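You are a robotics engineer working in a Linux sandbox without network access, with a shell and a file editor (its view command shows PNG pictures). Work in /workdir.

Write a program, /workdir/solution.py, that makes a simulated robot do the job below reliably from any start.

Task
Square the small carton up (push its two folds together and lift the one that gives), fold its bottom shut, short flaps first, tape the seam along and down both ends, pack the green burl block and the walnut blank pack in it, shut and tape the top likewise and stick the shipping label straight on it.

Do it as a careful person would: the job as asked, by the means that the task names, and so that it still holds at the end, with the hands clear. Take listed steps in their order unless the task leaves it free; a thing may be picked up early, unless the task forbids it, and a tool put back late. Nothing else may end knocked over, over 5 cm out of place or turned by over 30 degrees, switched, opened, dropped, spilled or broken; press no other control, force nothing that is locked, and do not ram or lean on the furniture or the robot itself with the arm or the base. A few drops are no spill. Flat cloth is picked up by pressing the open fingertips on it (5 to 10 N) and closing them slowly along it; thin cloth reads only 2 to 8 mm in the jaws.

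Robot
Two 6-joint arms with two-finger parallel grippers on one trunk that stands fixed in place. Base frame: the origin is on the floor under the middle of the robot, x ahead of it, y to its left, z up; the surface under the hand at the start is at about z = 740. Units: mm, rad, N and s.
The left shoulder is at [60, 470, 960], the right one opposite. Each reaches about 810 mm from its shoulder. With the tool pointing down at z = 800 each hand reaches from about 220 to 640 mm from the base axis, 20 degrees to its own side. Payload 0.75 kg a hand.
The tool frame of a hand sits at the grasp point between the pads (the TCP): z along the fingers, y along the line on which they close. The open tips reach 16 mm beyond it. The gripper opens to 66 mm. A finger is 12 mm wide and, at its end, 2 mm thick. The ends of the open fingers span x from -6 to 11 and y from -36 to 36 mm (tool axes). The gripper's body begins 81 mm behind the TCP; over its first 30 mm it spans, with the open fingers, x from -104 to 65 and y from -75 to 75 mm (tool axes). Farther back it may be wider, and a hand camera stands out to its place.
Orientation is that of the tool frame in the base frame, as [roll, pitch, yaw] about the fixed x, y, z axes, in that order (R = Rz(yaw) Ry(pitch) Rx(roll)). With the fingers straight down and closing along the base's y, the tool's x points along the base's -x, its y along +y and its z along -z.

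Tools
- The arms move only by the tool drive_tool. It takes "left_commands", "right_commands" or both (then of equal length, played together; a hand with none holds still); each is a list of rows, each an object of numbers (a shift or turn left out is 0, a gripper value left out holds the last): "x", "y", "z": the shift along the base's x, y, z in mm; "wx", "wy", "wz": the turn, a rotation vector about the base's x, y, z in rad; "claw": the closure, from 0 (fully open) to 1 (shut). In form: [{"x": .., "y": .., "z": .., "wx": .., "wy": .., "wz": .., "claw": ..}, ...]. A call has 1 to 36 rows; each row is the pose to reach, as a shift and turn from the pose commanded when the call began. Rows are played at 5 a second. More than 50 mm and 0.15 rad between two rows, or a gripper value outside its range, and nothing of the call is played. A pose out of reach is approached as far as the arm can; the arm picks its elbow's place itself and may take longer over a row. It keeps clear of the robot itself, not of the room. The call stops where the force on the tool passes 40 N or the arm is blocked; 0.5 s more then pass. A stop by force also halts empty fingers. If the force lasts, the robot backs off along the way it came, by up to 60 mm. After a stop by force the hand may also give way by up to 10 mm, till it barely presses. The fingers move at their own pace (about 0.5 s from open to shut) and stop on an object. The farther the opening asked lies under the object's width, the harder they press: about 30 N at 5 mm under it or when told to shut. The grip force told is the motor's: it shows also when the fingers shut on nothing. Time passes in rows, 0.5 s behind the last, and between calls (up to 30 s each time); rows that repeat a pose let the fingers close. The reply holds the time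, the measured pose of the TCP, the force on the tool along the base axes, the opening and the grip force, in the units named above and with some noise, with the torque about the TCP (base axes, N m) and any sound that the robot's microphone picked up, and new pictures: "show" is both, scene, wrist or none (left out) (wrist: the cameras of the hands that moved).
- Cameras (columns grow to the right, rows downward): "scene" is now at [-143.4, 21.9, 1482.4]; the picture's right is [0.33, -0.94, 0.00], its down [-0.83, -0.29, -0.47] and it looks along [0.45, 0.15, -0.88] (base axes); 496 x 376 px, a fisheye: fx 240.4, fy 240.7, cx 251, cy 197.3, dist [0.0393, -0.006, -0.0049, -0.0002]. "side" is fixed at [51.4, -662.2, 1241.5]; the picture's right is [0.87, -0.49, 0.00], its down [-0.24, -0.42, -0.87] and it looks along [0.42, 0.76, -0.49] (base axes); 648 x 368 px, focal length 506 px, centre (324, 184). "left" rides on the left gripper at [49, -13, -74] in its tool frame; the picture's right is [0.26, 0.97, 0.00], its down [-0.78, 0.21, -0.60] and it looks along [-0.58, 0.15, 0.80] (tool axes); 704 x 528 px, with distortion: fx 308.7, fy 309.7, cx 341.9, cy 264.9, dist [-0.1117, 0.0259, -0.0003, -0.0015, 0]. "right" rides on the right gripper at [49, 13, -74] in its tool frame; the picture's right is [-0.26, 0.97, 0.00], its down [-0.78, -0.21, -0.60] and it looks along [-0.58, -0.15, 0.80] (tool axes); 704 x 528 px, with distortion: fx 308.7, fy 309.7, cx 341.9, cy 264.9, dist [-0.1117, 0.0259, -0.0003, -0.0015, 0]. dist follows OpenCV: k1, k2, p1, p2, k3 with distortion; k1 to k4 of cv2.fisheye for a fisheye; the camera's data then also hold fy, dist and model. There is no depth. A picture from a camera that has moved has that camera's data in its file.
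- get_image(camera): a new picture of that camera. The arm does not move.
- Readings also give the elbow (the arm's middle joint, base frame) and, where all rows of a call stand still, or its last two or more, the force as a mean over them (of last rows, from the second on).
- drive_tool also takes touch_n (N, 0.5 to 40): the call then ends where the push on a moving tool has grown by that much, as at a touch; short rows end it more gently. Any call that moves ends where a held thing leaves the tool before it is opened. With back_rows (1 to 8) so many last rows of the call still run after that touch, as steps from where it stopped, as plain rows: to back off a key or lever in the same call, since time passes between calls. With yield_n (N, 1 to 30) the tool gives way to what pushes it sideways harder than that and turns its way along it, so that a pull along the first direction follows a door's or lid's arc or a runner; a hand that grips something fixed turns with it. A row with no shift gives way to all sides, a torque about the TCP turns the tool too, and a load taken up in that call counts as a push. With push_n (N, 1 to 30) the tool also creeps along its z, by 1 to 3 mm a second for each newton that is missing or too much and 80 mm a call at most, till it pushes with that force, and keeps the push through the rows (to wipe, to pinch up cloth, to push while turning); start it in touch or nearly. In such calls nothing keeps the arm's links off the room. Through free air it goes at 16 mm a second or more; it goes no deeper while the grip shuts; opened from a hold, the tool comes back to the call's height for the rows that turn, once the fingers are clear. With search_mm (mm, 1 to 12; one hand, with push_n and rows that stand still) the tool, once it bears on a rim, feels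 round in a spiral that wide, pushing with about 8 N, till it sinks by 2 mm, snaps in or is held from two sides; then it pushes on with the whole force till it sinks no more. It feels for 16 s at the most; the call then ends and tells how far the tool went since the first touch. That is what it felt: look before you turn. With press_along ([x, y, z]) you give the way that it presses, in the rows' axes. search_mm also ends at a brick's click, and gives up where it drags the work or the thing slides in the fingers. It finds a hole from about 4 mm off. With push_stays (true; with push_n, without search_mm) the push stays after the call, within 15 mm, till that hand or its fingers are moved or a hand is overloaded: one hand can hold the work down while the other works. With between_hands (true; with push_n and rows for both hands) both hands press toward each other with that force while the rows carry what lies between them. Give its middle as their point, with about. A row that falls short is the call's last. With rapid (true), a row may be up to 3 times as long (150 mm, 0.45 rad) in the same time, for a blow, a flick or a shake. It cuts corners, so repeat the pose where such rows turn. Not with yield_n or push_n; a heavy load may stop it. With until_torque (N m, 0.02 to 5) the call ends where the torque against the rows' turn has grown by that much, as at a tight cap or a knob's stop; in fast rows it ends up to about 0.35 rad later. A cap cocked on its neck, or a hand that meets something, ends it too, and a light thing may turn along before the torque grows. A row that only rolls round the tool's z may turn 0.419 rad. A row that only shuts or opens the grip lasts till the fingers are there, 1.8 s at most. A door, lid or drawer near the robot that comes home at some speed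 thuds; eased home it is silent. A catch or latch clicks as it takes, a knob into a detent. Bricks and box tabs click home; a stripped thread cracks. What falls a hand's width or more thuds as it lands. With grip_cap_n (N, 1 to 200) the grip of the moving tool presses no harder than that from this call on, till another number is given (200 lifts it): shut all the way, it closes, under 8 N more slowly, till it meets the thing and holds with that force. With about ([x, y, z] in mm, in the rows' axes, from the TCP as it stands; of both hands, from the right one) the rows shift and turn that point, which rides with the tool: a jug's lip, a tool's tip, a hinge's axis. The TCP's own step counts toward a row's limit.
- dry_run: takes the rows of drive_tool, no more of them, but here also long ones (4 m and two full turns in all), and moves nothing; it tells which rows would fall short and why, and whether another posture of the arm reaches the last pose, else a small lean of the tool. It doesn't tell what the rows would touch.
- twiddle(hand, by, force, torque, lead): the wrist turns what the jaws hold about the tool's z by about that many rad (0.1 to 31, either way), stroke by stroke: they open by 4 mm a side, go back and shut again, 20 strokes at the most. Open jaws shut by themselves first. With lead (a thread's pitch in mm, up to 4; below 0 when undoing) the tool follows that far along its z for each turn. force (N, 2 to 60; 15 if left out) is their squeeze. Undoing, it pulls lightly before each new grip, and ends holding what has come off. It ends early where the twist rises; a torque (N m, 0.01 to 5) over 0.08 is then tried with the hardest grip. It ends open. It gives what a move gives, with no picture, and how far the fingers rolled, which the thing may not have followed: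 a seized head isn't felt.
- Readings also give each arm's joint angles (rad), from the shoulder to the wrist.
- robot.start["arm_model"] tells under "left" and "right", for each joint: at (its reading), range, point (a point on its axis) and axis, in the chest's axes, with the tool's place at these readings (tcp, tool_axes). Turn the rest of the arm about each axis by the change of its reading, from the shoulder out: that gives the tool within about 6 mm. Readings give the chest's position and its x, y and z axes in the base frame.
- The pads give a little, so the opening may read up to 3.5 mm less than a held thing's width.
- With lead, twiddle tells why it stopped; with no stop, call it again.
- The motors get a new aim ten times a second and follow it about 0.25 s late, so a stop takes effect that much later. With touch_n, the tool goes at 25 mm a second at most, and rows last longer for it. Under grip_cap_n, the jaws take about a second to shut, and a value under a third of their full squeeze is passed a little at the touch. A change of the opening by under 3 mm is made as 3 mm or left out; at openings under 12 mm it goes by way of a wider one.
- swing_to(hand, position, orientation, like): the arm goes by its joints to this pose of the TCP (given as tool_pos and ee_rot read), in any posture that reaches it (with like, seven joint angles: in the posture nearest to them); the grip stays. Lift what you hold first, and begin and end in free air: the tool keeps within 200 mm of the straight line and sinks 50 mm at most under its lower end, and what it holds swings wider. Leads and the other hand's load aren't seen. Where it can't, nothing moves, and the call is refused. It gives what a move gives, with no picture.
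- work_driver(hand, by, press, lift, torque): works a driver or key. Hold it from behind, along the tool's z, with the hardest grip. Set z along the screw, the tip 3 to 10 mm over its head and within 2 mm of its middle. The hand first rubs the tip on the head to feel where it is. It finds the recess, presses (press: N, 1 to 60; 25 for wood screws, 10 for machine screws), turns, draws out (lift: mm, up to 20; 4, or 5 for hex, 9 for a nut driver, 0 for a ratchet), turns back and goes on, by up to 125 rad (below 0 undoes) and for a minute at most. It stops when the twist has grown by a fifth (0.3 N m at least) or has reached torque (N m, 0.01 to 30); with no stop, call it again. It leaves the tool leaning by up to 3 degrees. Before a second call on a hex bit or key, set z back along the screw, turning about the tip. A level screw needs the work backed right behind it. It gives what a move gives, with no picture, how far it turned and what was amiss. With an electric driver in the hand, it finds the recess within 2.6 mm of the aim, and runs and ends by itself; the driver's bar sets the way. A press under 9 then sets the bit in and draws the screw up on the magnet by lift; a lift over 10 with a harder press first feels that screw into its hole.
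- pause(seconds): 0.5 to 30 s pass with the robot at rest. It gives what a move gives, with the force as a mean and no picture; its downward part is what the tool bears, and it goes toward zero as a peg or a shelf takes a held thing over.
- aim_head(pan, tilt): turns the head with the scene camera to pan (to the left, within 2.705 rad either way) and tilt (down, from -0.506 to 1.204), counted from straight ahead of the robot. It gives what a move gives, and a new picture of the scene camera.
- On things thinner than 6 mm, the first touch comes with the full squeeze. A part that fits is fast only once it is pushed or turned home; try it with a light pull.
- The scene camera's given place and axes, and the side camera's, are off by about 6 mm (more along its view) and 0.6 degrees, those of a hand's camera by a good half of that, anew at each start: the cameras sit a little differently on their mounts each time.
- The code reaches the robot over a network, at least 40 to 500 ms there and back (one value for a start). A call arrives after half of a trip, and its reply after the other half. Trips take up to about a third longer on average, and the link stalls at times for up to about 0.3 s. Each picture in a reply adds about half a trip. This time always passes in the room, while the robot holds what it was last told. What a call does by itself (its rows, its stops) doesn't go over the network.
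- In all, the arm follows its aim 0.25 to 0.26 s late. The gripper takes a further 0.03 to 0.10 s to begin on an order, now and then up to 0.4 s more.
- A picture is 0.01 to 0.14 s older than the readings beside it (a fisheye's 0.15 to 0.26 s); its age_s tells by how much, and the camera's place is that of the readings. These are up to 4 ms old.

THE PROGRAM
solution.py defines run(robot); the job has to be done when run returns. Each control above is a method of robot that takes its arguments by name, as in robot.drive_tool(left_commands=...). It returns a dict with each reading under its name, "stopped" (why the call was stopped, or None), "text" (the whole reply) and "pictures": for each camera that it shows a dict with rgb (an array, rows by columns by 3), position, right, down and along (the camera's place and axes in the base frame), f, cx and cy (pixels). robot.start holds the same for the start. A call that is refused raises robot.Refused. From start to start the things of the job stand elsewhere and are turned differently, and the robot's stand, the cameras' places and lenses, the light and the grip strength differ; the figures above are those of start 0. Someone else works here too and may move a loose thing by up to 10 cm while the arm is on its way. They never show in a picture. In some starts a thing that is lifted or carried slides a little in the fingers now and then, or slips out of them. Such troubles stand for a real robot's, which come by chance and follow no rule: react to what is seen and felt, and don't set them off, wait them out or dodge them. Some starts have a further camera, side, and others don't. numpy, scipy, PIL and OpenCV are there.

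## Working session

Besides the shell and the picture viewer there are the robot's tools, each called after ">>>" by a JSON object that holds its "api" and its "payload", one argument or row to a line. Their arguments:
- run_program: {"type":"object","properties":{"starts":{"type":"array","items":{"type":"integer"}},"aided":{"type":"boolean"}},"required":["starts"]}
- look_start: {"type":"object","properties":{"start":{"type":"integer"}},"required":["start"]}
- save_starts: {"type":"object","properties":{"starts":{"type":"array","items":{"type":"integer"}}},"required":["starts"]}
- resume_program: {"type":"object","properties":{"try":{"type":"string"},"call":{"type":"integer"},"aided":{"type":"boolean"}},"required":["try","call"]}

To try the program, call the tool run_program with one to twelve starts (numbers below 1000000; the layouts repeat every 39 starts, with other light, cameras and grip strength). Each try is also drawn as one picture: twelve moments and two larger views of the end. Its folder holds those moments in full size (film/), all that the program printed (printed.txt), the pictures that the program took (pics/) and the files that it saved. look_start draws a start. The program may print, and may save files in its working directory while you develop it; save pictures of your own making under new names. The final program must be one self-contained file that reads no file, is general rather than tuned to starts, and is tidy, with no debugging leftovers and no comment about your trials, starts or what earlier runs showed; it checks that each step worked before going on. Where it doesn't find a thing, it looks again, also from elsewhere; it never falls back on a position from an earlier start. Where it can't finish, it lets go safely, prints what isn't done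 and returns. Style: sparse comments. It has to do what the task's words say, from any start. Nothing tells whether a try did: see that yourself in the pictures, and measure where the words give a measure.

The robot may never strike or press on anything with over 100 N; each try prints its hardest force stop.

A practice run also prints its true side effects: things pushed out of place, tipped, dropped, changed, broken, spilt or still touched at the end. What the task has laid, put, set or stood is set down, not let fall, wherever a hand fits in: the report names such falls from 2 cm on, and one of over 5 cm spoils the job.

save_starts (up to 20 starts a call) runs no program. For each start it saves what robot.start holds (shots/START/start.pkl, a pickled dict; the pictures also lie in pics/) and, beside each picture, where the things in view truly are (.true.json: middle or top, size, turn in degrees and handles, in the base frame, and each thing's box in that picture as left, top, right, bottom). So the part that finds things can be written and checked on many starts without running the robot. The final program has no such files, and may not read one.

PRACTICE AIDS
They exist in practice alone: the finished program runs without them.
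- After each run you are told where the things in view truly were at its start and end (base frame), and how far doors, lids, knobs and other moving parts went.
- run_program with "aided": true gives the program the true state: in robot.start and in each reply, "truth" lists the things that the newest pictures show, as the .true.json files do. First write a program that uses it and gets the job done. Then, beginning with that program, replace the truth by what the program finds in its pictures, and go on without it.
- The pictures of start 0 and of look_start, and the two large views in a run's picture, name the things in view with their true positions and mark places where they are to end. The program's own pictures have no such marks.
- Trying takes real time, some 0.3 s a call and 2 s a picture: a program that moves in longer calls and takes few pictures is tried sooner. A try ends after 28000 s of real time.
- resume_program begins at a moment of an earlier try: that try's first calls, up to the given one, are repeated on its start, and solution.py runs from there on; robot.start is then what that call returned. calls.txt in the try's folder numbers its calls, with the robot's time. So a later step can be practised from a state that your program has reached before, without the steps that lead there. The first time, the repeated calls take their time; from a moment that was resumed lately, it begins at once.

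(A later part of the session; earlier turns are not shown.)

```bash
cd /workdir && sed -n 1,330p src/e_moves.py
```

```text
def tilted(side, tilt, turn=0):
    """Fingers leaning in from the arm's own side. Turn 0 closes along y, 90 has the camera outside, -90 inside."""
    s = SIGN[side]
    return rot(X, s * tilt) @ rot(Z, s * turn) @ DOWN


def leaning(toward, tilt, camera=-X):
    """Tool axes with the wrist leaning by tilt toward a level direction."""
    return aim(-(Z * math.cos(math.radians(tilt)) + unit(toward) * math.sin(math.radians(tilt))), camera)


def tip(p, R, offset=(0, 0, 16)):
    return pose(np.asarray(p, float) - R @ np.asarray(offset, float), R)


def clearance(path, boxes):
    """How far the body of the hand stays from these boxes."""
    body = HULL[HULL[:, 2] < -70]
    p = np.array([apply(T, body[:, :3]) for T in path])
    p = np.linspace(p[:-1], p[1:], 5)
    return min(((outside(p, *box) - body[:, 3]).min() for box in boxes), default=99.0)


def best(choices, score, enough=0.2):
    """The first choice that scores well enough, or else the least bad one."""
    tried = []
    for choice in choices:
        tried.append((score(choice), choice))
        if tried[-1][0] >= enough:
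            break
    return max(tried, key=lambda t: t[0])[1]


def comfort(paths, boxes=()):
    """How well hands can follow their paths; below zero, they strain or graze something."""
    return min(min(e + 9 * min(e, 0), clearance(path, boxes) / 60) for side, path in paths.items() for e in ease(side, path)[:1])


def easiest(side, paths, boxes=()):
    return best(paths, lambda path: comfort({side: path}, boxes))


def rest(rig, *arms):
    rig.travel({a: pose((270, -420 * SIGN[a.side], 1090), DOWN) for a in arms or (rig.left, rig.right)})


ON_FLAT = ((0, 40, 10), (-50, 70, 9), (-100, 50, 9), (-105, 90, 9)), ((0, -170, 12), (-40, -170, 12))
ON_SHUT = ((-60, 45, CARD), (0, 55, CARD)), ((60, -45, CARD), (0, -55, CARD))


def drag(rig, C, D, places, boxes):
    """Slide the carton from the pose C to D under the fingertips of both hands."""
    way = [shifted(C, 60 * Z), shifted(C, 12 * Z)] + [blend(C, D, s) for s in np.linspace(0, 1, 6)]

    def choices(side, points, tilts):
        home = (shoulder(side) - way[4][:3, 3]) * (1, 1, 0)
        for tilt, place, turn, s in product(tilts, points, (0, -15, 15, 30), (1, -1)):
            toward = rot(Z, turn) @ home
            yield [tip(apply(W, place), leaning(toward, tilt, s * toward)) for W in way]

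    paths = {rig.left: easiest("left", choices("left", places[0], (30, 38, 44, 50)), boxes),
             rig.right: easiest("right", choices("right", places[1], (20, 32)), boxes)}
    rig.travel({a: posture(a.side, *p) for a, p in paths.items()}, {a: 14 for a in paths})
    rig.drive({a: p[1:2] for a, p in paths.items()})
    shifts = rig.seat({a: p[2] for a, p in paths.items()}, -9 * Z)
    pull = unit(D[:3, 3] - C[:3, 3] + 1e-6) * 4 - 9 * Z
    rig.drive({a: [shifted(T, d) for T in paths[a][3:]] for a, d in zip(paths, shifts)}, efforts={a: pull for a in paths}, speed=80)
    rig.drive({a: a.away(0, 30 * Z, 130 * Z - SIGN[a.side] * 140 * Y) for a in paths})


def fold_at(deg):
    """The right fold in the flat carton's frame when the walls stand at deg, and the way from it to the left fold."""
    a = math.radians(deg)
    p = vec(0, -LONG / 2 - SHORT * math.cos(a), CARD + SHORT * math.sin(a))
    return p, unit(vec(0, LONG / 2, CARD) - p)


def left_stop(C, y, z, tilt=39):
    return C @ tip((0, y, z), tilted("left", tilt, -90), (3.5, 0, 16))


def crack_open(rig, C, tilt, height, effort=34):
    """Push the folds together and lift the right one.

    It gives only if pushed above its lower ply: by the edges of upright fingers, or by tips held a little off the table."""
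    L, R = rig.left, rig.right
    ey, edges = C[:3, 1], {L: vec(3.5, 0, 16), R: vec(-3.5, 0, 16)}

    def right(y, z, angle=0):
        return C @ tip((0, y, z), tilted("right", tilt * (1 - angle / 55), 90), edges[R])

    def places():
        return [apply(inv(C), apply(a.read, edges[a])) for a in (L, R)]

    rig.travel({L: left_stop(C, 124, 70, 26), R: right(-277, 70)}, {L: 40, R: 40})
    rig.drive({L: [left_stop(C, 124, 14, 26)], R: [right(-277, 14)]})
    for a in (L, R):
        rig.go(a, shifted(a.goal, -28 * Z), touch_n=4)
    rig.drive({L: [L.goal], R: [R.goal]}, efforts={L: -12 * Z, R: -4 * Z})
    l, r = places()
    if height:
        r[2] += height
        rig.trim(R, right(-274, r[2]), Z)
        rig.go(R, shifted(R.goal, 38 * ey), speed=30)
    else:
        rig.go(R, right(-238, r[2]), effort=4 * ey - 3 * Z, speed=30)
    l[1], r[1] = (p[1] for p in places())
    stop = left_stop(C, *l[1:], 26)
    rig.drive({L: [stop], R: [right(*r[1:])]}, efforts={L: -effort * ey - 14 * Z, R: effort * ey - 2 * Z}, speed=25)
    state(rig, 'pressed %s %s' % (l, r))
    if L.force @ ey < 10 or R.force @ ey > -10:
        raise Failed("a finger slid over its fold")
    angles, forces = [4, 6, 8, 14, 22, 32, 42, 50], [effort] * 3 + [28, 22, 20, 18, 18]
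    arc = {t: right(*(r + fold_at(t)[0] - fold_at(2)[0])[1:], t) for t in angles}
    rig.drive({L: [stop] * 8, R: list(arc.values())}, speed=45,
              efforts={L: [-f * ey - 12 * Z for f in forces], R: [f * C[:3, :3] @ fold_at(t)[1] for t, f in zip(angles, forces)]})
    snap(rig, 'arc')
    rig.drive({L: [stop] * 3, R: [arc[32], arc[22], arc[14]]}, speed=80,
              efforts={L: [-f * ey - 10 * Z for f in (10, 6, 3)], R: [f * ey for f in (10, 6, 0)]})
    rig.drive({L: [shifted(stop, 15 * ey + 10 * Z), left_stop(C, 150, 70)], R: [shifted(arc[14], -35 * ey), shifted(arc[14], 60 * Z - 55 * ey)]})


def fork(C, deg, width=40, back=0):
    """The right hand with a finger on either side of the raised fold."""
    tilt = np.interp(deg, (95, 140), (40, 22))
    t, a = math.radians(tilt), math.radians(max(deg, 90 - tilt))
    upper = fold_at(deg)[0] + vec(0, width * (math.cos(t) + math.sin(t) / math.tan(a)) - 3, CARD)
    return C @ tip(upper, tilted("right", tilt), (0, width / 2, 16 + back))


def raise_walls(rig, C, angle):
    """Push the raised fold up against the left hand's stop, then pin the carton down and take that hand away."""
    L, R = rig.left, rig.right
    ey = C[:3, 1]
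    rig.travel({L: left_stop(C, 122, 70), R: shifted(fork(C, angle, back=55), -10 * ey)}, {L: 40, R: 40})
    rig.drive({L: [left_stop(C, 122, 14)], R: [shifted(fork(C, angle), -10 * ey)]}, speed=60)
    rig.go(L, shifted(L.goal, -28 * Z), touch_n=4)
    C, stop = shifted(C, 7 * ey), L.goal
    angles = angle + (86 - angle) * vec(0, 0.07, 0.18, 0.38, 0.6, 0.8, 1)
    forces = [6, 12, 13, 14, 14, 13, 12]
    rig.drive({L: [stop] * 7, R: [fork(C, t) for t in angles]}, speed=70,
              efforts={L: [-0.6 * f * ey - 12 * Z for f in forces], R: [f * C[:3, :3] @ fold_at(t)[1] for t, f in zip(angles, forces)]})
    snap(rig, 'raised')
    if gap(R.read, R.goal)[0] > 16 and R.force @ ey < -12:
        raise Failed("the walls jam")
    C = shifted(C, *rig.seat({R: fork(C, 89)}, -19 * Z, also=7 * ey))
    rig.go(L, *L.away(0, 10 * ey + 12 * Z, 40 * ey + 75 * Z, 190 * ey + 170 * Z))
    return C


def overbend(rig, C, seconds):
    """The creases spring back, so the walls are pressed over as far as they go."""
    R, ey = rig.right, C[:3, 1]
    rig.drive({R: [fork(C, t) for t in (100, 112, 125)]}, efforts={R: [5 * ey - f * Z for f in (18, 14, 10)]}, speed=60)
    for angle in np.arange(127.5, 153, 2.5):
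        rig.go(R, fork(C, angle), effort=R.effort)
        if R.force[2] > 18:
            break
    rig.call("pause", seconds=seconds)
    snap(rig, 'over %d' % angle)
    rig.go(R, *[fork(C, t) for t in np.linspace(angle, 80, 6)[1:]], fork(C, 80, back=60), speed=80)


def pin_down(rig, C, angle):
    R = rig.right
    rig.travel({R: fork(C, angle, back=55)}, {R: 40})
    rig.go(R, fork(C, angle, back=12), speed=60)
    C = shifted(C, *rig.seat({R: fork(C, angle)}, -10 * Z))
    rig.go(R, fork(C, 93), effort=7 * C[:3, 1] - 19 * Z, speed=40)
    return C


def tumble_paths(start, end, width, top, angles, tilts, aside=0):
    """Both hands' ways, and the directions that they squeeze in."""
    way = [(blend(start, end, s) @ pose(R=rot(Y, np.interp(s, (0, 1), angles))), np.interp(s, (0, 1), tilts)) for s in np.linspace(0, 1, 9)]
    way = way[:1] + [(shifted(W, (top - W[2, 3]) * Z), t) for W, t in way] + [(shifted(way[-1][0], -3 * Z), tilts[1])]
    paths = {a: [W @ tip((aside, -s * width / 2, 0), tilted(a, t, 90)) for W, t in way] for a, s in SIGN.items()}
    inward = {a: np.array([s * W[:3, 1] for W, t in way]) for a, s in SIGN.items()}
    return {a: [shifted(p[0], -d * inward[a][0] + up * Z) for d, up in ((28, 85), (20, 10))] + p for a, p in paths.items()}, inward


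def tumble(rig, *plan, squeeze=16):
    """Squeeze the carton between both hands and tip it over about y.

    It goes between two level frames, near which the fingertips hold it; at an angle of 0 the hands lie flat."""
    L, R = rig.left, rig.right
    paths, inward = ({a: d[a.side] for a in (L, R)} for d in tumble_paths(*plan))
    rig.travel({a: posture(a.side, *p) for a, p in paths.items()}, {L: 50, R: 50})
    rig.drive({a: p[1:2] for a, p in paths.items()})
    rig.drive({a: p[2:3] for a, p in paths.items()}, speed=50)
    rig.drive({a: p[2:3] for a, p in paths.items()}, efforts={a: squeeze * f[0] for a, f in inward.items()})
    state(rig, 'squeezed')
    rig.drive({a: p[3:-1] for a, p in paths.items()}, efforts={a: squeeze * f[1:-1] for a, f in inward.items()}, speed=120)
    snap(rig, 'turned')
    rig.drive({a: p[-1:] for a, p in paths.items()}, efforts={a: squeeze * f[-1] for a, f in inward.items()}, speed=50)
    rig.drive({a: a.away(0, -25 * f[-1] + 8 * Z, -70 * f[-1] + 130 * Z) for a, f in inward.items()})


def on_flap(B, out, deg, r, off=0.0):
    """A point on the outer face of the flap that looks out along this axis of the rim B, when it is folded in by deg."""
    b = math.radians(deg)
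    hinge = out * SHORT / 2 if out[1] else out * LONG / 2 - Z * CARD
    up, face = Z * math.cos(b) - out * math.sin(b), out * math.cos(b) + Z * math.sin(b)
    return apply(B, hinge + up * r + face * CARD + out * off)


def sliding(A, B):
    return [shifted(blend(A, B, s), 6 * Z) for s in np.linspace(0, 1, 7)] + [B]


def flap_grip(stations, angle):
    """The right hand's path for taking the long flap on the -y side and leading the rim through these frames."""
    hinge = pose((0, -SHORT / 2 - CARD / 2, 0), rot(X, -angle))
    way = stations[:1] + [W for A, B in zip(stations, stations[1:]) for W in sliding(A, B)]
    grips = [hinge @ pose(52 * Z, rot(Z, turn) @ DOWN @ rot(Y, slant)) for slant in (0, -20, 20) for turn in (0, 180)]
    return easiest("right", ([way[0] @ G @ pose(-60 * Z)] + [W @ G for W in way] + [way[-1] @ G @ pose(-60 * Z)] for G in grips))


def take_flap(rig, stations, angle):
    """Returns the tool's pose in the frame of the rim."""
    R, path = rig.right, flap_grip(stations, angle)
    rig.travel({R: posture("right", *path)}, {R: 60})
    rig.go(R, path[1], speed=100)
    rig.go(R, opening=0, hold=6, grip_cap_n=20)
    state(rig, 'flap')
    return inv(stations[0]) @ path[1]


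def slide(rig, G, B):
    R = rig.right
    rig.go(R, *[W @ G for W in sliding(R.goal @ inv(G), B)], speed=100)


def release_flap(rig):
    R = rig.right
    rig.go(R, opening=50, hold=3)
    rig.go(R, R.goal @ pose(-65 * Z))


def flap_paths(B, left, steps, width, pad=1, slants=(0, 15, -15, 28, -28), shift=0):
    """Both hands' ways for pushing two opposite flaps with the outer (1) or the inner (-1) finger's pad.

    A step holds the flap's angle, the radius of the touch, a distance off the flap and the tool's tilt."""
    paths = {}
    for side, out in (("left", left), ("right", -left)):
        way, choices = B[:3, :3] @ out, []
        camera = np.cross(Z, way)
        camera *= np.sign(camera @ (shoulder(side) - B[:3, 3]))
        for slant in slants:
            for c in (camera, -camera):
                axes = [leaning(way, step[3], c) @ rot(Y, -slant) for step in steps]
                finger = vec(0, np.sign(axes[0][:, 1] @ way) * pad * width / 2, 16)
                choices.append([tip(on_flap(B, out, *step[:3]) - c * shift, A, finger) for step, A in zip(steps, axes)])
        paths[side] = easiest(side, choices)
    return paths


def spread_paths(B):
    steps = [(0, 115, -16, 25), (0, 56, -16, 25)] + [(5 - t, 56, 0, 25 + t / 10) for t in (10, 30, 55, 80)] + [(-30, 58, 0, 28), (-15, 125, 0, 25)]
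    return flap_paths(B, Y, steps, 44, -1)


def short_paths(B):
    steps = ((0, 105, 17, 24), (0, 56, 17, 24), (0, 56, 0, 24), (25, 56, 0, 24), (50, 54, 0, 24), (75, 50, 0, 24),
             (100, 46, 0, 24), (125, 48, 0, 18), (145, 50, 0, 12), (160, 50, 0, 10), (125, 48, 0, 18), (95, 48, 0, 24), (20, 70, 0, 24), (-10, 95, 0, 24))
    return flap_paths(B, -X, steps, 36, slants=(10, 15), shift=9)


def long_paths(B, flare):
    steps = [(-flare, 110, 15, 28), (-flare, 56, 15, 28)] + [(t, 56, 0, 28) for t in np.linspace(-flare, 0, 3)]
    return flap_paths(B, Y, steps + [(25, 56, 0, 30), (50, 52, 0, 36), (72, 46, 0, 42), (92, 40, 0, 44)], 30)


def approach(rig, paths, opening):
    paths = {a: paths[a.side] for a in (rig.left, rig.right)}
    rig.travel({a: posture(a.side, *p) for a, p in paths.items()}, {a: opening for a in paths})
    return paths


def spread_flaps(rig, B):
    paths = approach(rig, spread_paths(B), 44)
    rig.drive({a: p[1:-2] for a, p in paths.items()}, speed=80, hold=5)
    rig.drive({a: p[-2:] for a, p in paths.items()})


def fold_short_flaps(rig, B, seconds):
    """The flaps are held far down inside until their creases have set."""
    paths = approach(rig, short_paths(B), 36)
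    rig.drive({a: p[1:5] for a, p in paths.items()}, speed=80)
    outward = {a: SIGN[a.side] * B[:3, 0] for a in paths}
    rig.drive({a: p[5:10] for a, p in paths.items()}, speed=80,
              efforts={a: [7 * (math.sin(t) * d - math.cos(t) * Z) for t in np.radians([0, 10, 35, 55, 70])] for a, d in outward.items()})
    rig.call("pause", seconds=seconds)
    snap(rig, 'short140')
    rig.drive({a: p[10:] for a, p in paths.items()})


def fold_long_flaps(rig, B, flare):
    paths = approach(rig, long_paths(B, flare), 30)
    rig.drive({a: p[1:-1] for a, p in paths.items()}, speed=80)
    rig.seat({a: p[-1] for a, p in paths.items()}, -12 * Z)
    snap(rig, 'long90')


def straddling(B):
    toward = B[:3, :3] @ rot(Z, -20) @ -X
    axes = leaning(toward, 28, toward)
    finger = vec(0, 35 * np.sign(axes[:, 1] @ B[:3, 1]), 16)
    steps = ((30, 50, 40), (35, 50, 5), (55, 47, 0), (75, 44, 0), (90, 42, 0))
    return [tip(on_flap(B, Y, *step) - 56 * B[:3, 0], axes, finger) for step in steps]


def straddle(rig, B):
    """Hold both long flaps down with the left hand; the right one lets go."""
    L, R, way = rig.left, rig.right, straddling(B)
    rig.go(L, *L.away(0, 35 * Z + 20 * B[:3, 1], 85 * Z + 25 * B[:3, 1]))
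    rig.travel({L: posture("left", *way)}, {L: 66})
    rig.go(L, *way[1:-1], speed=60)
    rig.seat({L: way[-1]}, -16 * Z)
    rig.go(R, *R.away(0, 30 * Z, 90 * Z - 110 * B[:3, 1]))


def block_grip(height):
    """The hand leans along the block, which it takes off its middle so that the camera fits into the carton."""
    return pose((-30, 0, height + 2), leaning(X, 28, X))


def at_block(A, height, boxes):
```

```bash
cd /workdir && sed -n 331,610p src/e_moves.py
```

```text
    return easiest("left", ([shifted(G, 90 * Z), G, shifted(G, 110 * Z)] for G in (A @ placed(0, 0, 0, t) @ block_grip(height) for t in (0, 180))), boxes)


def packing(B, floor, height):
    """The way over the left flap and down into the middle of the carton, with the block across the seam."""
    G = pose(vec(*B[:2, 3], floor), B[:3, :3] @ rot(Z, 90)) @ block_grip(height)
    top, left = (B[2, 3] + FLAP + 15 - floor) * Z, B[:3, 1]
    return [shifted(G, d) for d in (top + 120 * left, top + 15 * left, top - 60 * Z, 15 * Z, -2 * Z)]


def check_grip(arm, low, high, what):
    if not low < arm.opening < high:
        arm.carry()
        raise Failed(f"{what} isn't in the hand")


def take_block(rig, path, height):
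    L = rig.left
    rig.travel({L: posture("left", *path)}, {L: 66})
    hsnap(rig, 'hover')
    rig.go(L, path[1], speed=100)
    rig.go(L, opening=0, hold=4, grip_cap_n=200)
    check_grip(L, 17, 50, "the block")
    L.carry(1.5, balls=[(*apply(inv(block_grip(height)), (x, 0, height / 2)), 28) for x in (-45, 0, 45)])
    rig.go(L, path[2])
    hsnap(rig, 'lifted')
    check_grip(L, 17, 50, "the block")


def put_block(rig, path):
    L = rig.left
    rig.travel({L: posture("left", *path)})
    check_grip(L, 17, 50, "the block")
    rig.go(L, *path[1:-1], speed=100)
    rig.go(L, path[-1], speed=40)
    state(rig, 'down')
    L.carry()
    rig.go(L, opening=62, hold=2)
    rig.go(L, *path[-2::-1])


GUN_BALLS = np.array([(39, 8, 29, 60), (125, -38, 29, 36), (-135, -17, 29, 20), (-95, -17, 29, 20), (-40, -12, 29, 35)], float)
GUN_GRIP = pose((-38, -17, 33), rot(Y, -45) @ rot(Z, 180) @ DOWN)
GUN_CARRY = pose((-40, -17, 33), DOWN)


def turning(A, B):
    a, b = A @ GUN_CARRY, B @ GUN_CARRY
    turn = heading(B) - heading(A)
    way = [pose(a[:3, 3] + s * (b - a)[:3, 3] + 5 * Z, rot(Z, s * turn) @ a[:3, :3]) for s in np.linspace(0, 1, 7)]
    return [shifted(a, 80 * Z), a, *way, b, shifted(b, 80 * Z)]


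def turn_gun(rig, A, B):
    R, way = rig.right, turning(A, B)
    rig.travel({R: posture("right", *way)}, {R: 60})
    rig.go(R, way[1])
    rig.go(R, opening=0, hold=4, grip_cap_n=200)
    check_grip(R, 15, 32, "the tape gun")
    rig.go(R, *way[2:-1], effort=2 * Z, speed=120)
    rig.go(R, opening=50, hold=2)
    rig.go(R, way[-1])


def raising(A, G=GUN_GRIP):
    """The hand's way from the lying gun to the hanging one. The nose stays on the table while it would else sink in the jaws."""
    nose, way = apply(A, (150, -17, 0)), []
    for deg in np.linspace(0, 90, 10):
        W = pose(nose, rot(A[:3, 1], deg)) @ pose(-nose) @ A @ G
        way.append(shifted(W, ((A @ G)[:3, 3] - W[:3, 3]) * (0.7, 0.7, 0) + Z * max(deg - 55, 0) * 1.5))
    return [shifted(way[0], 80 * Z), *way, shifted(way[-1], 120 * Z)]


def parking(view, A, C):
    """A place on the bare table for the gun that now lies at A, clear of the work on the carton at C."""
    bare = ((like(view.image, WOOD, 0.12) > 0.4) & (view.hidden == 0)).astype(np.float32)
    rim = np.vstack([np.column_stack([ring(ball[:2], ball[3] + 12), np.zeros(10)]) for ball in GUN_BALLS])
    right = min(C[1, 3] - 275, -385)
    zones = [(placed(C[0, 3], 0, TABLE, 0), vec(135, -right, 99)), (C, vec(45, 320, 99))]

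    def score(B):
        p = apply(B, rim)
        own = outside(p, A @ pose((20, -10, 0)), vec(190, 110, 99)) < 0
        taken = np.mean(np.where(own, 0, 1 - view.sample(bare, view.project(p[None]))[0]))
        room = min(0.2 - 3 * taken, *(0.2 + outside(p, *zone).min() / 200 for zone in zones), 0.2 + (p[:, 0].min() - C[0, 3] + 110) / 200)
        return room if room < 0 else min(room, ease("right", raising(B))[0], ease("right", turning(A, B))[0])

    spots = [(x, y, yaw) for x in range(390, 601, 30) for y in range(-690, -419, 30) for yaw in range(-155, -94, 15)]
    spots.sort(key=lambda s: np.linalg.norm((vec(*s) - (450, -560, -125)) * (1, 1, 3)))
    return best((placed(x, y, TABLE, yaw) for x, y, yaw in spots), score, 0.17)


def hold_gun(arm, G):
    arm.carry(5, *apply(inv(G), [(20, 0, 29), ROLLER]), np.column_stack([apply(inv(G), GUN_BALLS[:, :3]), GUN_BALLS[:, 3]]))


def take_gun(rig, A):
    R, way = rig.right, raising(A)
    rig.travel({R: posture("right", *way)}, {R: 56})
    rig.go(R, way[1])
    rig.go(R, opening=0, hold=4, grip_cap_n=200)
    check_grip(R, 15, 32, "the tape gun")
    R.carry(3)
    rig.go(R, *way[2:8], speed=100)
    hold_gun(R, GUN_GRIP)
    rig.go(R, *way[8:])
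    check_grip(R, 15, 32, "the tape gun")


def put_gun(rig, A, G):
    R, way = rig.right, raising(A, G)
    rig.travel({R: way[-1]})
    rig.go(R, *way[-2:7:-1])
    R.carry(3)
    rig.go(R, *way[7:0:-1], speed=100)
    R.carry()
    rig.go(R, shifted(way[1], -2 * Z))
    rig.go(R, opening=50, hold=2)
    rig.go(R, way[0])


def gun_at(B, x, z, lean, y=0.0):
    """The gun's pose with its roller at x, y, z over the shut carton and its handle leaning toward the far end."""
    axes = rot(Y, lean) @ np.column_stack([-Z, X, -Y])
    return B @ pose(vec(x, y, z + CARD) - axes @ ROLLER, axes)


def taping(B, G=GUN_GRIP):
    return [gun_at(B, *p) @ G for p in ((110, 40, 10), (150, 15, 12), (152, -55, 12), (0, 12, 10), (-130, 8, -60), (-126, -58, -60), (-170, -45, -20))]


def press_roller(rig, way, force):
    """Bring the roller against a wall. The wrist's torque tells its load better than the arm's force does."""
    R, total, effort = rig.right, np.zeros(3), NO_FORCE
    lever = np.cross(R.goal[:3, :3] @ R.points[1], -way)
    free = R.moment
    for _ in range(14):
        load = (R.moment - free) @ lever / (lever @ lever)
        note('     load %.1f at %.1f' % (load, total @ way))
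        if effort.any() and abs(load - force) < 0.5:
            break
        if load > 1.6 and not effort.any():
            step, effort = -load / 0.35, way * force
        else:
            step = np.clip((force - load) / 0.35, -6, 6) if effort.any() else 5
        total += step * way
        rig.go(R, shifted(R.goal, step * way), effort=effort, speed=30)
    else:
        raise Failed("the roller didn't meet the carton")
    return total


def tape_seam(rig, B, G, sight):
    """Roll up the far wall, along the seam and down the near wall, and cut. Returns the rips heard on these three stretches.

    G is the tool's pose on the gun; sight tells where the gun is seen, if it is."""
    L, R = rig.left, rig.right
    ex, ey = B[:3, 0], B[:3, 1]
    rips = []

    def at(x, z, lean):
        return gun_at(B, x, z, lean) @ G

    def correct():
        nonlocal G
        T = sight(R.goal @ inv(G))
        G = G if T is None else inv(T) @ R.goal

    def seat(x, z, lean, effort):
        nonlocal G
        rig.seat({R: at(x, z, lean)}, effort, short=1)
        G = inv(gun_at(B, x, z, lean)) @ R.goal

    def count():
        rips.append(sum("rip" in s for s in rig.sounds))
        rig.sounds.clear()

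    rig.go(R, at(146, 18, 12), at(150, -20, 12), at(148, -58, 12), at(138, -58, 12), speed=100)
    wall = 138 + press_roller(rig, -ex, 5.2) @ ex
    gsnap(rig, 'pressed')
    rig.sounds.clear()
    rig.go(R, at(wall, -22, 12), effort=R.effort, speed=30)
    correct()
    rig.drive({R: [at(wall, -4, 12), at(wall - 2, 10, 12), at(wall - 9, 18, 12)]}, efforts={R: [-5.2 * ex, -4 * ex - Z, -2 * ex - 3 * Z]}, speed=30)
    gsnap(rig, 'edge')
    count()
    correct()
    rig.go(R, at(min(wall - 9, 106), 16, 12), effort=R.effort)
    seat(97, 12, 10, -7 * Z)
    gsnap(rig, 'on top')
    rig.go(R, at(10, 12, 10), effort=-7 * Z - 2 * ex, speed=50)
    correct()
    seat(5, 12, 10, -7 * Z)
    gsnap(rig, 'half')
    side = tip(apply(B, (0, 58, CARD)), tilted("left", 42, -90))
    rig.go(L, *L.away(0, 25 * Z + 10 * Y - 15 * ex))
    rig.go(L, shifted(side, 40 * Z + 25 * Y - 50 * ex), shifted(side, 15 * Z), opening=40, speed=100)
    rig.seat({L: side}, -18 * Z)
    rig.go(R, at(-90, 12, 5), effort=-7 * Z - 2 * ex, speed=50)
    seat(-95, 12, 5, -7 * Z)
    count()
    gsnap(rig, 'near end')
    rig.drive({R: [at(-108, 12, -25), at(-122, 10, -50), at(-136, 4, -60)]}, efforts={R: [-7 * Z - 2 * ex, -4 * Z - 2 * ex, -2 * Z]}, speed=30)
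    rig.go(R, at(-132, -12, -60), speed=30)
    seat(-126, -12, -60, 10 * ex)
    gsnap(rig, 'seated')
    rig.sounds.clear()
    rig.go(R, at(-126, -60, -60), effort=10 * ex, speed=25)
    count()
    gsnap(rig, 'near wall')
    rig.go(R, at(-127, -60, -42), at(-135, -60, -26), effort=8 * ex, speed=30, spin=0.4)
    rig.go(R, at(-168, -47, -20), speed=40)
    rig.go(R, at(-180, 45, -20), gun_at(B, -150, 70, 0, -120) @ G)
    rig.go(L, *L.away(0, 40 * Z, 110 * ey + 110 * Z))
    return rips


PINCH = vec(-40, 0, 0)


def label_paths(A, P, boxes):
    """The left hand's ways for drawing the label off the feeder at A and for laying it down at P, free end first."""
    def ways(turn, pitch):
        G = tip(PINCH, rot(Z, turn) @ aim(rot(Y, pitch) @ X, Y))
        back, forth = rot(Z, turn) @ -X, rot(Z, turn) @ X
        reach = (LABEL / 2 - PINCH[:2]) @ np.abs(forth[:2])
        take = [A @ shifted(G, d) for d in (70 * back + 50 * Z, 35 * back + 12 * Z, 0 * Z, 25 * Z - 15 * X, 75 * Z - 50 * X, 130 * Z - 70 * X)]
        lay = [P @ shifted(G, reach * ((1 - math.cos(a)) * forth + math.sin(a) * Z) + up * Z)
               for a, up in zip(np.radians(pitch * vec(1, 1, 0.66, 0.33, 0)), (60, 8, 2, 2, 2))]
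        return take, lay + [P @ shifted(G, d) for d in (9 * Z + 4 * back, 12 * Z + 45 * back, 70 * Z + 70 * back)]

    def score(pair):
        return min(comfort({"left": path}, boxes) for path in pair)

    return best((ways(turn, pitch) for turn in (0, -15, 15, -30, -45, -60) for pitch in (32, 40)), score, 0.12)


def take_label(rig, path):
    L = rig.left
    rig.travel({L: posture("left", *path)}, {L: 36})
    rig.go(L, *path[1:3], speed=60)
    lsnap(rig, 'at label')
    rig.go(L, opening=0, hold=5, grip_cap_n=200)
    lsnap(rig, 'pinched')
    rig.go(L, *path[3:], speed=60)
    L.carry(balls=[(0, 0, z, 40) for z in (50, 90)])
    lsnap(rig, 'lifted')


def thumb(P, x, z=0.0):
    """The right hand's fingertips side by side on the label."""
    toward = P[:3, :3] @ rot(Z, -35) @ X
    return tip(apply(P, (x, 0, z)), aim(-Z * 0.97 + toward * -0.26, -P[:3, 0]))


def lay_label(rig, path, P):
    L, R = rig.left, rig.right
    rig.travel({L: posture("left", *path)})
    lsnap(rig, 'over')
    rig.go(L, *path[1:5], speed=40)
    lsnap(rig, 'laid')
    L.carry()
    rig.travel({R: thumb(P, 40, 70)}, {R: 40})
    rig.seat({R: thumb(P, 40)}, -10 * Z)
    lsnap(rig, 'pinned')
    rig.go(L, path[5], opening=14, hold=3)
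    rig.go(L, path[6], speed=40)
    rig.go(L, path[7])
    lsnap(rig, 'let go')
    rest(rig, L)


def smooth_label(rig, P):
    R = rig.right
    level = apply(inv(P), apply(R.goal, (0, 0, 16)))[2]
    rig.go(R, thumb(P, -46, level), effort=-8 * Z, speed=40)
    rig.go(R, *R.away(0, 60 * Z))
```

```bash
cd /workdir && cat src/d1_fit.py src/d2_eyes.py
```

```text
STEP = 0.5
CORNERS = np.array([(a, b, c) for a in (-1, 1) for b in (-1, 1) for c in (-1, 1)], float)


def pieces(a, b, n):
    p = np.linspace(a, b, n + 1)
    return np.stack([p[:-1], p[1:]], 1)


def outline(points, counts):
    """Short pieces along a closed polygon; a side with a count of 0 is left out."""
    return np.vstack([pieces(a, b, n) for a, b, n in zip(points, np.roll(points, -1, 0), counts) if n])


def rectangle(T, hx, hy, counts, z=0.0):
    return outline(apply(T, [(-hx, -hy, z), (hx, -hy, z), (hx, hy, z), (-hx, hy, z)]), counts)


def circle(T, centre, r, n):
    a = np.linspace(0, 2 * math.pi, n, endpoint=False)
    return outline(apply(T, np.column_stack([np.cos(a), np.sin(a), 0 * a]) * r * (1 + 3.3 / n ** 2) + centre), [1] * n)


def screened(eye, points, solids):
    """Which points lie behind one of the boxes, each a pose and half sizes."""
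    out = np.zeros(len(points), bool)
    for T, half in solids:
        o, p = apply(inv(T), eye), apply(inv(T), points)
        d = p - o + 1e-9
        a, b = (-half - o) / d, (half - o) / d
        enter, leave = np.minimum(a, b).max(1), np.maximum(a, b).min(1)
        out |= (enter < leave) & (enter < 1 - 4 / np.linalg.norm(d, axis=1))
    return out


class View(Camera):
    """A picture in which models are fitted by their edges."""

    def __init__(self, picture, mount=np.eye(4)):
        super().__init__(picture)
        self.T = self.T @ mount
        self.image = self.rgb.astype(np.float32) / 160
        self.hidden = np.zeros(self.rgb.shape[:2], np.float32)

    def sample(self, image, px, border=0):
        flat = px.reshape(len(px), -1, 2).astype(np.float32)
        out = cv2.remap(image, flat, None, cv2.INTER_LINEAR, borderMode=cv2.BORDER_CONSTANT, borderValue=(border,) * 3)
        return out.reshape(px.shape[:-1] + image.shape[2:])

    def responses(self, ends, reach, gate):
        """For each piece, how much of an edge the picture shows at offsets across it (0 to 1), and where it is hidden."""
        along = ends[:, 1] - ends[:, 0]
        normal = along[:, ::-1] * (1, -1) / (np.linalg.norm(along, axis=1, keepdims=True) + 1e-9)
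        offsets = np.arange(-reach - 2, reach + 2 + STEP, STEP)
        px = ends[:, :1, None] + np.linspace(0.06, 0.94, 8)[:, None, None] * along[:, None, None] + offsets[:, None] * normal[:, None, None]
        colour = self.sample(self.image, px).mean(1)
        a, b = colour[:, 2:-6], colour[:, 6:-2]
        rise = np.linalg.norm(b - a, axis=2) + 1e-3
        d = np.log((b + 0.05) / (a + 0.05))
        contrast = np.sqrt(d.mean(2) ** 2 + 9 * d.var(2)) * gate(colour[:, :-8], colour[:, 8:]) / 0.045
        contrast = ndimage.maximum_filter1d(contrast, 3, axis=1) ** 2
        hidden = ndimage.maximum_filter1d(self.sample(self.hidden, px, 1).max(1), 5, axis=1)[:, 4:-4] > 0.3
        return (rise / ndimage.maximum_filter1d(rise, 9, axis=1)) ** 2 * contrast / (contrast + 1), hidden, normal

    def fit(self, model, guess, spread, gate, rounds=3, start=None):
        """The parameters near guess at which the model's edges lie on the picture's, and the share of them found.

        model gives pieces of edges (in space, or seen by a camera of its own), their weights and boxes that may hide them."""
        guess, spread = np.array(guess, float), np.array(spread, float)
        x, rng = np.array(guess if start is None else start, float), np.random.default_rng(0)
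        for k in range(rounds):
            edges, weights, solids = model(x)
            use = (weights > 0) & ~screened(self.T[:3, 3], edges.mean(1), solids)
            ends = self.project(edges[use])
            slopes = np.stack([self.project(model(x + d)[0][use].mean(1)) - self.project(edges[use].mean(1)) for d in np.diag(spread / 20)], -1) * 20
            width = 0.4 ** k
            reach = int(np.clip(np.percentile(np.linalg.norm(slopes, axis=(1, 2)), 90) * 2.2 * width + 3, 4, 40))
            response, hidden, normal = self.responses(ends, reach, gate)
            slopes = np.einsum("ni,nij->nj", normal, slopes)
            weight = weights[use] * np.clip(np.linalg.norm(ends[:, 1] - ends[:, 0], axis=1) / 6, 0, 1)
            table = np.where(hidden, 0.3, response) * weight[:, None]
            step = search(table, slopes / STEP, (x - guess) / spread, width, rng)
            x = x + step * spread
        at = np.arange(len(table)), np.clip(np.rint(slopes @ step / STEP + reach / STEP).astype(int), 0, table.shape[1] - 1)
        shown = weight * ~hidden[at]
        return x, float(ndimage.maximum_filter1d(response, 3, axis=1)[at] @ shown / (shown.sum() + 2))


def search(table, slopes, offset, width, rng):
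    """The step that moves all rows of the table onto their highest values, found by narrowing down random tries."""
    n, size = table.shape
    mean, root = np.zeros(len(offset)), np.eye(len(offset)) * width * 1.2
    rows = np.arange(n) * size
    for _ in range(14):
        tries = mean + rng.standard_normal((1200, len(mean))) @ root.T
        blur = np.median(np.linalg.norm(slopes @ root, axis=1)) * 0.25
        smooth = ndimage.gaussian_filter1d(ndimage.maximum_filter1d(table, 1 + 2 * int(blur / 2), axis=1), max(blur / 2, 0.6), axis=1).ravel()
        d = np.clip(tries @ slopes.T + size // 2, 0, size - 1.001)
        i = d.astype(int)
        score = (smooth[rows + i] * (1 + i - d) + smooth[rows + i + 1] * (d - i)).sum(1) - 0.25 * ((tries + offset) ** 2).sum(1)
        best = tries[np.argsort(score)[-90:]]
        mean, root = best.mean(0), np.linalg.cholesky(np.cov(best.T).reshape(root.shape) + 0.12 * root @ root.T)
    return mean


def tint(colour):
    """Red and blue against green, whatever the brightness."""
    c = np.log(colour + 0.05)
    return np.stack([c[..., 0] - c[..., 1], c[..., 2] - c[..., 1]], -1)


def like(colour, wanted, width):
    return np.exp(-0.5 * ((tint(colour) - wanted) ** 2).sum(-1) / width ** 2)


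PLATFORM = np.array([(-242, -605, 833), (178, -605, 833), (178, 605, 833), (-242, 605, 833)], float)
WOOD, GREY, RED, ORANGE = vec(0, 0), vec(-0.18, 0.31), vec(0.83, 0.13), vec(0.26, -0.57)
BLOCKS = {"green burl block": (vec(120, 45, 34), vec(-0.75, -0.03), 0.2), "walnut blank pack": (vec(130, 44, 22), vec(0.23, -0.11), 0.07)}
LABEL, LABEL_Z = vec(114, 76), 815.0
ROLL, ROLLER, ROLLER_R = vec(39, 8, 29), vec(141.5, -50.5, 29), 12.0
CELL = 4.0


def grid(us, vs):
    return np.array([(u, v) for u in us for v in vs], float)


def ring(centre, r):
    a = np.linspace(0, 2 * math.pi, 10, endpoint=False)
    return np.column_stack([np.cos(a), np.sin(a)]) * r + centre


def white(colour):
    return like(colour, GREY, 0.15) * np.clip((colour.mean(-1) - 1.05) / 0.25, 0, 1)


def match(view, z, area, turns, marks, pad=70):
    """The place and turn at which a pattern shows best in a level plane, and how well (0 to 1).

    A mark holds a map over the picture, the points where it is high and those where it is low."""
    xs, ys = (np.arange(a - pad * CELL, b + pad * CELL, CELL) for a, b in area)
    px = view.project(np.stack([*np.meshgrid(xs, ys, indexing="ij"), np.full((len(xs), len(ys)), z)], -1))
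    maps = [view.sample(m.astype(np.float32), px) for m, _, _ in marks]
    best = (-1.0,)
    for yaw in turns:
        def mean(m, points):
            cells = np.rint(np.reshape(points, (-1, 2)) @ rz(math.radians(yaw))[:2, :2].T / CELL).astype(int) + pad
            return sum(m[i:i + len(xs) - 2 * pad, j:j + len(ys) - 2 * pad] for i, j in cells) / max(len(cells), 1)

        score = np.prod([np.clip(mean(m, high) - mean(m, low), 0, 1) + 0.1 for m, (_, high, low) in zip(maps, marks)], 0)
        i, j = np.unravel_index(score.argmax(), score.shape)
        best = max(best, (score[i, j] ** (1 / len(marks)) - 0.1, xs[i + pad], ys[j + pad], yaw))
    return best[1:], best[0]


def find_table_edge(view):
    xs, ys = np.arange(200, 400, 2.0), np.arange(-600, 200, 10.0)
    colour = np.median(view.sample(view.image, view.project(np.stack([*np.meshgrid(xs, ys, indexing="ij"), np.full((len(xs), len(ys)), TABLE)], -1))), 1)
    return xs[np.argmax((like(colour, WOOD, 0.1) > 0.5) & (colour.mean(1) > 0.78))]


def find_block(view, name, floor, area=((200, 640), (-350, 520))):
    size, shade, width = BLOCKS[name]
    hx, hy, h = size / (2, 2, 1)
    own, light = like(view.image, shade, width) * (view.image.mean(2) > 0.3), white(view.image)
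    ends = grid((hx - 32, hx - 20, hx - 8), (-12, 0, 12))
    guess, score = match(view, floor + h, area, range(-90, 90, 10),
                         [(own, ends, []), (own, -ends, []), (light, grid((-10, 0, 10), (-12, 0, 12)), grid((-10, 10), (-34, 34)))], 20)
    if score < 0.35:
        return None

    def model(x):
        T = placed(*x[:2], floor, x[2])
        edges = np.vstack([rectangle(T, hx, hy, (5, 2, 5, 2), z) for z in (0, h)] + [pieces(*apply(T, [(s * hx, t * hy, 0), (s * hx, t * hy, h)]), 1) for s, t in grid((-1, 1), (-1, 1))])
        return edges, np.ones(len(edges)), [(shifted(T, h / 2 * Z), size / 2 - 1)]

    x, found = view.fit(model, guess, (5, 5, 6), lambda a, b: np.maximum(like(a, shade, width * 1.5), like(b, shade, width * 1.5)) * 0.5)
    return placed(*x[:2], floor, x[2]) if found > 0.25 else None


def find_label(view):
    light = white(view.image)
    dark = like(view.image, GREY, 0.12) * (view.image.mean(2) < 0.9)
    hx, hy = LABEL / 2
    side = grid((-20, 0, 20, 40), (hy + 9,))
    guess, score = match(view, LABEL_Z, ((380, 760), (-200, 450)), range(-70, 71, 5),
                         [(light, grid((-50, -25, 0, 25, 50), (-32, 0, 32)), []), (dark, side, []), (dark, side * (1, -1), []), (dark, grid((hx + 12,), (-25, 0, 25)), [])], 24)
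    if score < 0.35:
        return None

    def model(x):
        edges = rectangle(placed(*x[:2], LABEL_Z, x[2]), hx, hy, (4, 3, 4, 3))
        return edges, np.ones(len(edges)), []

    x, found = view.fit(model, guess, (5, 5, 5), lambda a, b: np.clip(np.log((b.mean(-1) + 0.05) / (a.mean(-1) + 0.05)), 0, 1) * (a.mean(-1) < 1.2) * 0.2)
    return placed(*x[:2], LABEL_Z, x[2]) if found > 0.4 else None


def gun_edges(T):
    roll, hub = [circle(T, ROLL + z * Z, 54, 12) for z in (-24, 24)], circle(T, ROLL + 25 * Z, 38, 10)
    handle = [rectangle(T @ pose((-87, -17, 29)), 66, 11, (4, 0, 4, 1), z) for z in (-12, 12)]
    edges = np.vstack([*roll, hub, *handle])
    solids = [(T @ pose(ROLL, rot(Z, t)), vec(49, 19, 23)) for t in (0, 45, 90, 135)] + [(T @ pose((-87, -17, 29)), vec(65, 10, 11))]
    return edges, np.ones(len(edges)), solids


def gun_colour(a, b):
    return np.max([like(c, shade, 0.2) for c in (a, b) for shade in (RED, ORANGE)], 0) * 0.3


def find_gun(view):
    red, orange = like(view.image, RED, 0.25), like(view.image, ORANGE, 0.2)
    along = np.arange(-140, -30, 15)
    guess, score = match(view, TABLE + 48, ((220, 680), (-950, -100)), range(-180, 180, 8),
                         [(red, ring(ROLL[:2], 26), []), (orange, ring(ROLL[:2], 47), []), (red, grid(along, (-17,)), grid(along, (-45, 11)))], 42)
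    if score < 0.35:
        return None
    x, found = view.fit(lambda x: gun_edges(placed(*x[:2], TABLE, x[2])), guess, (5, 5, 5), gun_colour)
    return placed(*x[:2], TABLE, x[2]) if found > 0.3 else None


def find_flat(view):
    """The frame of the flat carton: under the middle of the wall that lies on the table, y toward the left fold."""
    woody = like(view.image, WOOD, 0.15) > 0.5
    light = np.where(woody, np.clip(np.log(view.image.mean(2) + 0.01) + 2 * tint(view.image)[..., 0], -0.2, 0.3), 0) * 6
    hx, left, right = DEEP / 2 + FLAP, LONG / 2, -LONG / 2 - SHORT
    xs, ys, band = np.linspace(-hx + 12, hx - 12, 10), np.linspace(right + 12, left - 12, 14), vec(7, 14, 30)
    marks = [(light, grid(part, y - s * band), grid(part, y + s * band)) for y, s in ((left, 1), (right, -1)) for part in np.split(xs, 2)]
    marks += [(light, grid(s * (hx - band), ys), grid(s * (hx + band), ys)) for s in (1, -1)]
    guess, score = match(view, TABLE + 7, ((280, 600), (-400, 120)), np.arange(-60, 61, 2.5), marks, 82)

    def model(x):
        T = placed(*x[:2], TABLE, x[2])
        edges = outline(apply(T, [(-hx, right, 12), (hx, right, 12), (hx, left, 7), (-hx, left, 7)]), (6, 8, 6, 8))
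        return edges, np.ones(len(edges)), []

    x, found = view.fit(model, guess, (5, 5, 2), lambda a, b: like(b, WOOD, 0.1) * (b.mean(-1) > a.mean(-1)) * 1.5)
    return placed(*x[:2], TABLE, x[2]) if score > 0.2 and found > 0.4 else None


def find_carton(view, box, spread=(12, 12, 5), walls=4, flaps=12):
    """The carton near its expected state, and how well its edges were found."""
    spread = np.concatenate([spread, [walls, 1], np.broadcast_to(flaps, 4)])
    x, found = view.fit(lambda x: Carton(box.stance, x).edges(), box.state, spread,
                        lambda a, b: np.maximum(like(a, WOOD, 0.12), like(b, WOOD, 0.12)), 4)
    return Carton(box.stance, x), found


def nudged(T, x, pivot):
    """T shifted along and turned (in degrees) about its own axes through this point."""
    return T @ pose(pivot + x[:3], from_rotvec(np.radians(x[3:6]))) @ pose(-pivot)


def hand_view(picture, spots):
    """A hand's picture at half size, with its colours measured against card or wood at these spots and the fingers blanked out."""
    half = {k: picture[k] / 2 - 0.25 * (k[0] == "c") for k in ("f", "fy", "cx", "cy")}
    view = View({**picture, **half, "rgb": cv2.resize(picture["rgb"], None, fx=0.5, fy=0.5, interpolation=cv2.INTER_AREA)})
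    colours = view.sample(view.image, view.project(spots[None]))[0]
    view.image /= np.median(colours[colours.mean(1) >= 0.6 * np.percentile(colours.mean(1), 80)], 0) + 1e-3
    dark = (view.image.mean(2) < 0.42) & (like(view.image, GREY / 2, 0.2) > 0.3)
    view.hidden = ndimage.maximum_filter(ndimage.minimum_filter(dark, 7), 7).astype(np.float32)
    return view


def sight_seam(view, B):
    """Correct the camera's place by the shut flaps of the carton whose rim is at B."""
    def model(x):
        T = nudged(B, x, -56 * X)
        edges = np.vstack([rectangle(T @ pose((s * x[6], s * FLAP / 2, CARD)), LONG / 2 - 3, FLAP / 2 - 0.5, (12, 6, 12, 6)) for s in (1, -1)])
        return edges, np.ones(len(edges)), []

    def gate(a, b):
        return like(b, WOOD, 0.12) * np.clip(b.mean(-1) * 3 - 1.6, 0, 1)

    x, found = view.fit(model, np.zeros(7), (6, 6, 5, 2.5, 2.5, 2.5, 4), gate, 4)
    view.T = B @ inv(nudged(B, x, -56 * X)) @ view.T
    return found > 0.45


def drum(T, centre, r, eye, n):
    """The outline of a 48 mm wide drum on the gun as it is seen from eye."""
    d = apply(inv(T), eye) - centre
    a = math.atan2(d[1], d[0]) + np.linspace(-1, 1, n + 1) * math.acos(r / np.linalg.norm(d[:2]))
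    arc = centre + r * np.column_stack([np.cos(a), np.sin(a), 0 * a])
    return outline(apply(T, np.vstack([arc - 24 * Z, arc[::-1] + 24 * Z])), ([1] * n + [4]) * 2)


def sight_gun(view, T, box):
    """The pose of the held gun, which is expected at T."""
    eye, solid = view.T[:3, 3], [(box.frame, vec(LONG, SHORT, DEEP + 2 * CARD) / 2)]

    def model(x):
        W = nudged(T, x, ROLLER)
        edges = np.vstack([drum(W, ROLL, 54, eye, 8), drum(W, ROLLER, ROLLER_R, eye, 3), *(pieces(*apply(W, [(78, -32, z), (130, -58, z)]), 3) for z in (5, 53))])
        return edges, np.ones(len(edges)), solid + [(W @ pose(ROLL), vec(38, 38, 22)), (W @ pose((104, -42, 29), rot(Z, -27)), vec(36, 1, 22))]

    def cover(x):
        W = nudged(T, x, ROLLER)
        on, off = (view.sample(orange, view.project(apply(W, [[(u, -50, z) for u in range(20, 150, 12) for z in zs]]))).mean() for zs in ((10, 29, 48), (-4, 62)))
        return on - off

    orange = like(view.image, ORANGE, 0.2).astype(np.float32)
    start = max((vec(u, 0, z, 0, turn, 0) for u in range(-30, 31, 10) for z in range(-60, 61, 6) for turn in range(-20, 21, 5)), key=cover)
    x, found = view.fit(model, start * (0.5, 1, 1, 1, 1, 1), (12, 4, 5, 1.5, 4, 1.5), lambda a, b: np.abs(like(a, ORANGE, 0.25) - like(b, ORANGE, 0.25)) * 0.5, 4)
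    return nudged(T, x * (1, 0, 1, 0, 1, 0), ROLLER) if found > 0.4 else None


class Eyes:
    def __init__(self, rig):
        self.rig, self.mount = rig, np.eye(4)

    def view(self, picture):
        """The picture with its colours measured against the table's and the arms blanked out."""
        view = View(picture, self.mount)
        spots = np.column_stack([grid(range(310, 540, 8), range(-700, 200, 8)), np.full(29 * 113, TABLE)])
        view.image /= np.median(view.sample(view.image, view.project(spots[None]))[0], 0)
        arms = np.zeros(view.hidden.shape, np.uint8)
        for arm in (self.rig.left, self.rig.right):
            _, elbow, wrist = forward(arm.side, arm.q, True)
            p, r = arm.balls(arm.q)
            links = np.vstack([np.linspace(shoulder(arm.side), elbow, 9), np.linspace(elbow, wrist, 9)])
            for c, size in zip(np.vstack([p, links]), np.append(r + 22, [55] * 18)):
                cv2.circle(arms, tuple(map(int, view.project(c))), int(size * view.K[0, 0] / np.linalg.norm(c - view.T[:3, 3])) + 1, 1, -1)
        grey = (tint(view.image)[..., 1] > 0.15) & (view.image.mean(2) < 1.1) | (view.image.mean(2) < 0.25)
        view.hidden = ((arms > 0) & grey | (ndimage.maximum_filter(view.rgb.max(2), 3) < 12)).astype(np.float32)
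        return view

    def held_gun(self, T, box):
        """While the left hand holds the flaps down, its camera looks along the seam at the gun."""
        view = hand_view(self.rig.picture("left"), apply(box.rim, np.pad(grid(range(-90, 91, 15), range(-60, 61, 15)), ((0, 0), (0, 1)))))
        return sight_gun(view, T, box) if sight_seam(view, box.rim) else None

    def calibrate(self, picture):
        """Find how the head camera sits on its mount from the outline of the robot's own platform."""
        view, edges = self.view(picture), outline(PLATFORM, (10, 30, 10, 30))
        shade = np.median(view.sample(view.image, view.project(pieces((100, -300, 833), (100, 300, 833), 30))).reshape(-1, 3), 0)

        def offset(x):
            return pose(x[:3], from_rotvec(np.radians(x[3:])))

        def gate(a, b):
            level = np.exp(-(np.log(b.mean(-1) / shade.mean() + 1e-3) / 0.5) ** 4)
            return level * like(b, tint(shade), 0.07) * np.clip((tint(b) - tint(a))[..., 1] / 0.06, 0, 1)

        x, found = view.fit(lambda x: (apply(view.T @ inv(view.T @ offset(x)), edges), np.ones(len(edges)), []), np.zeros(6), (4, 4, 7, 0.5, 0.5, 0.5), gate, 4)
        self.mount = self.mount @ offset(x)
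        return found > 0.6
```

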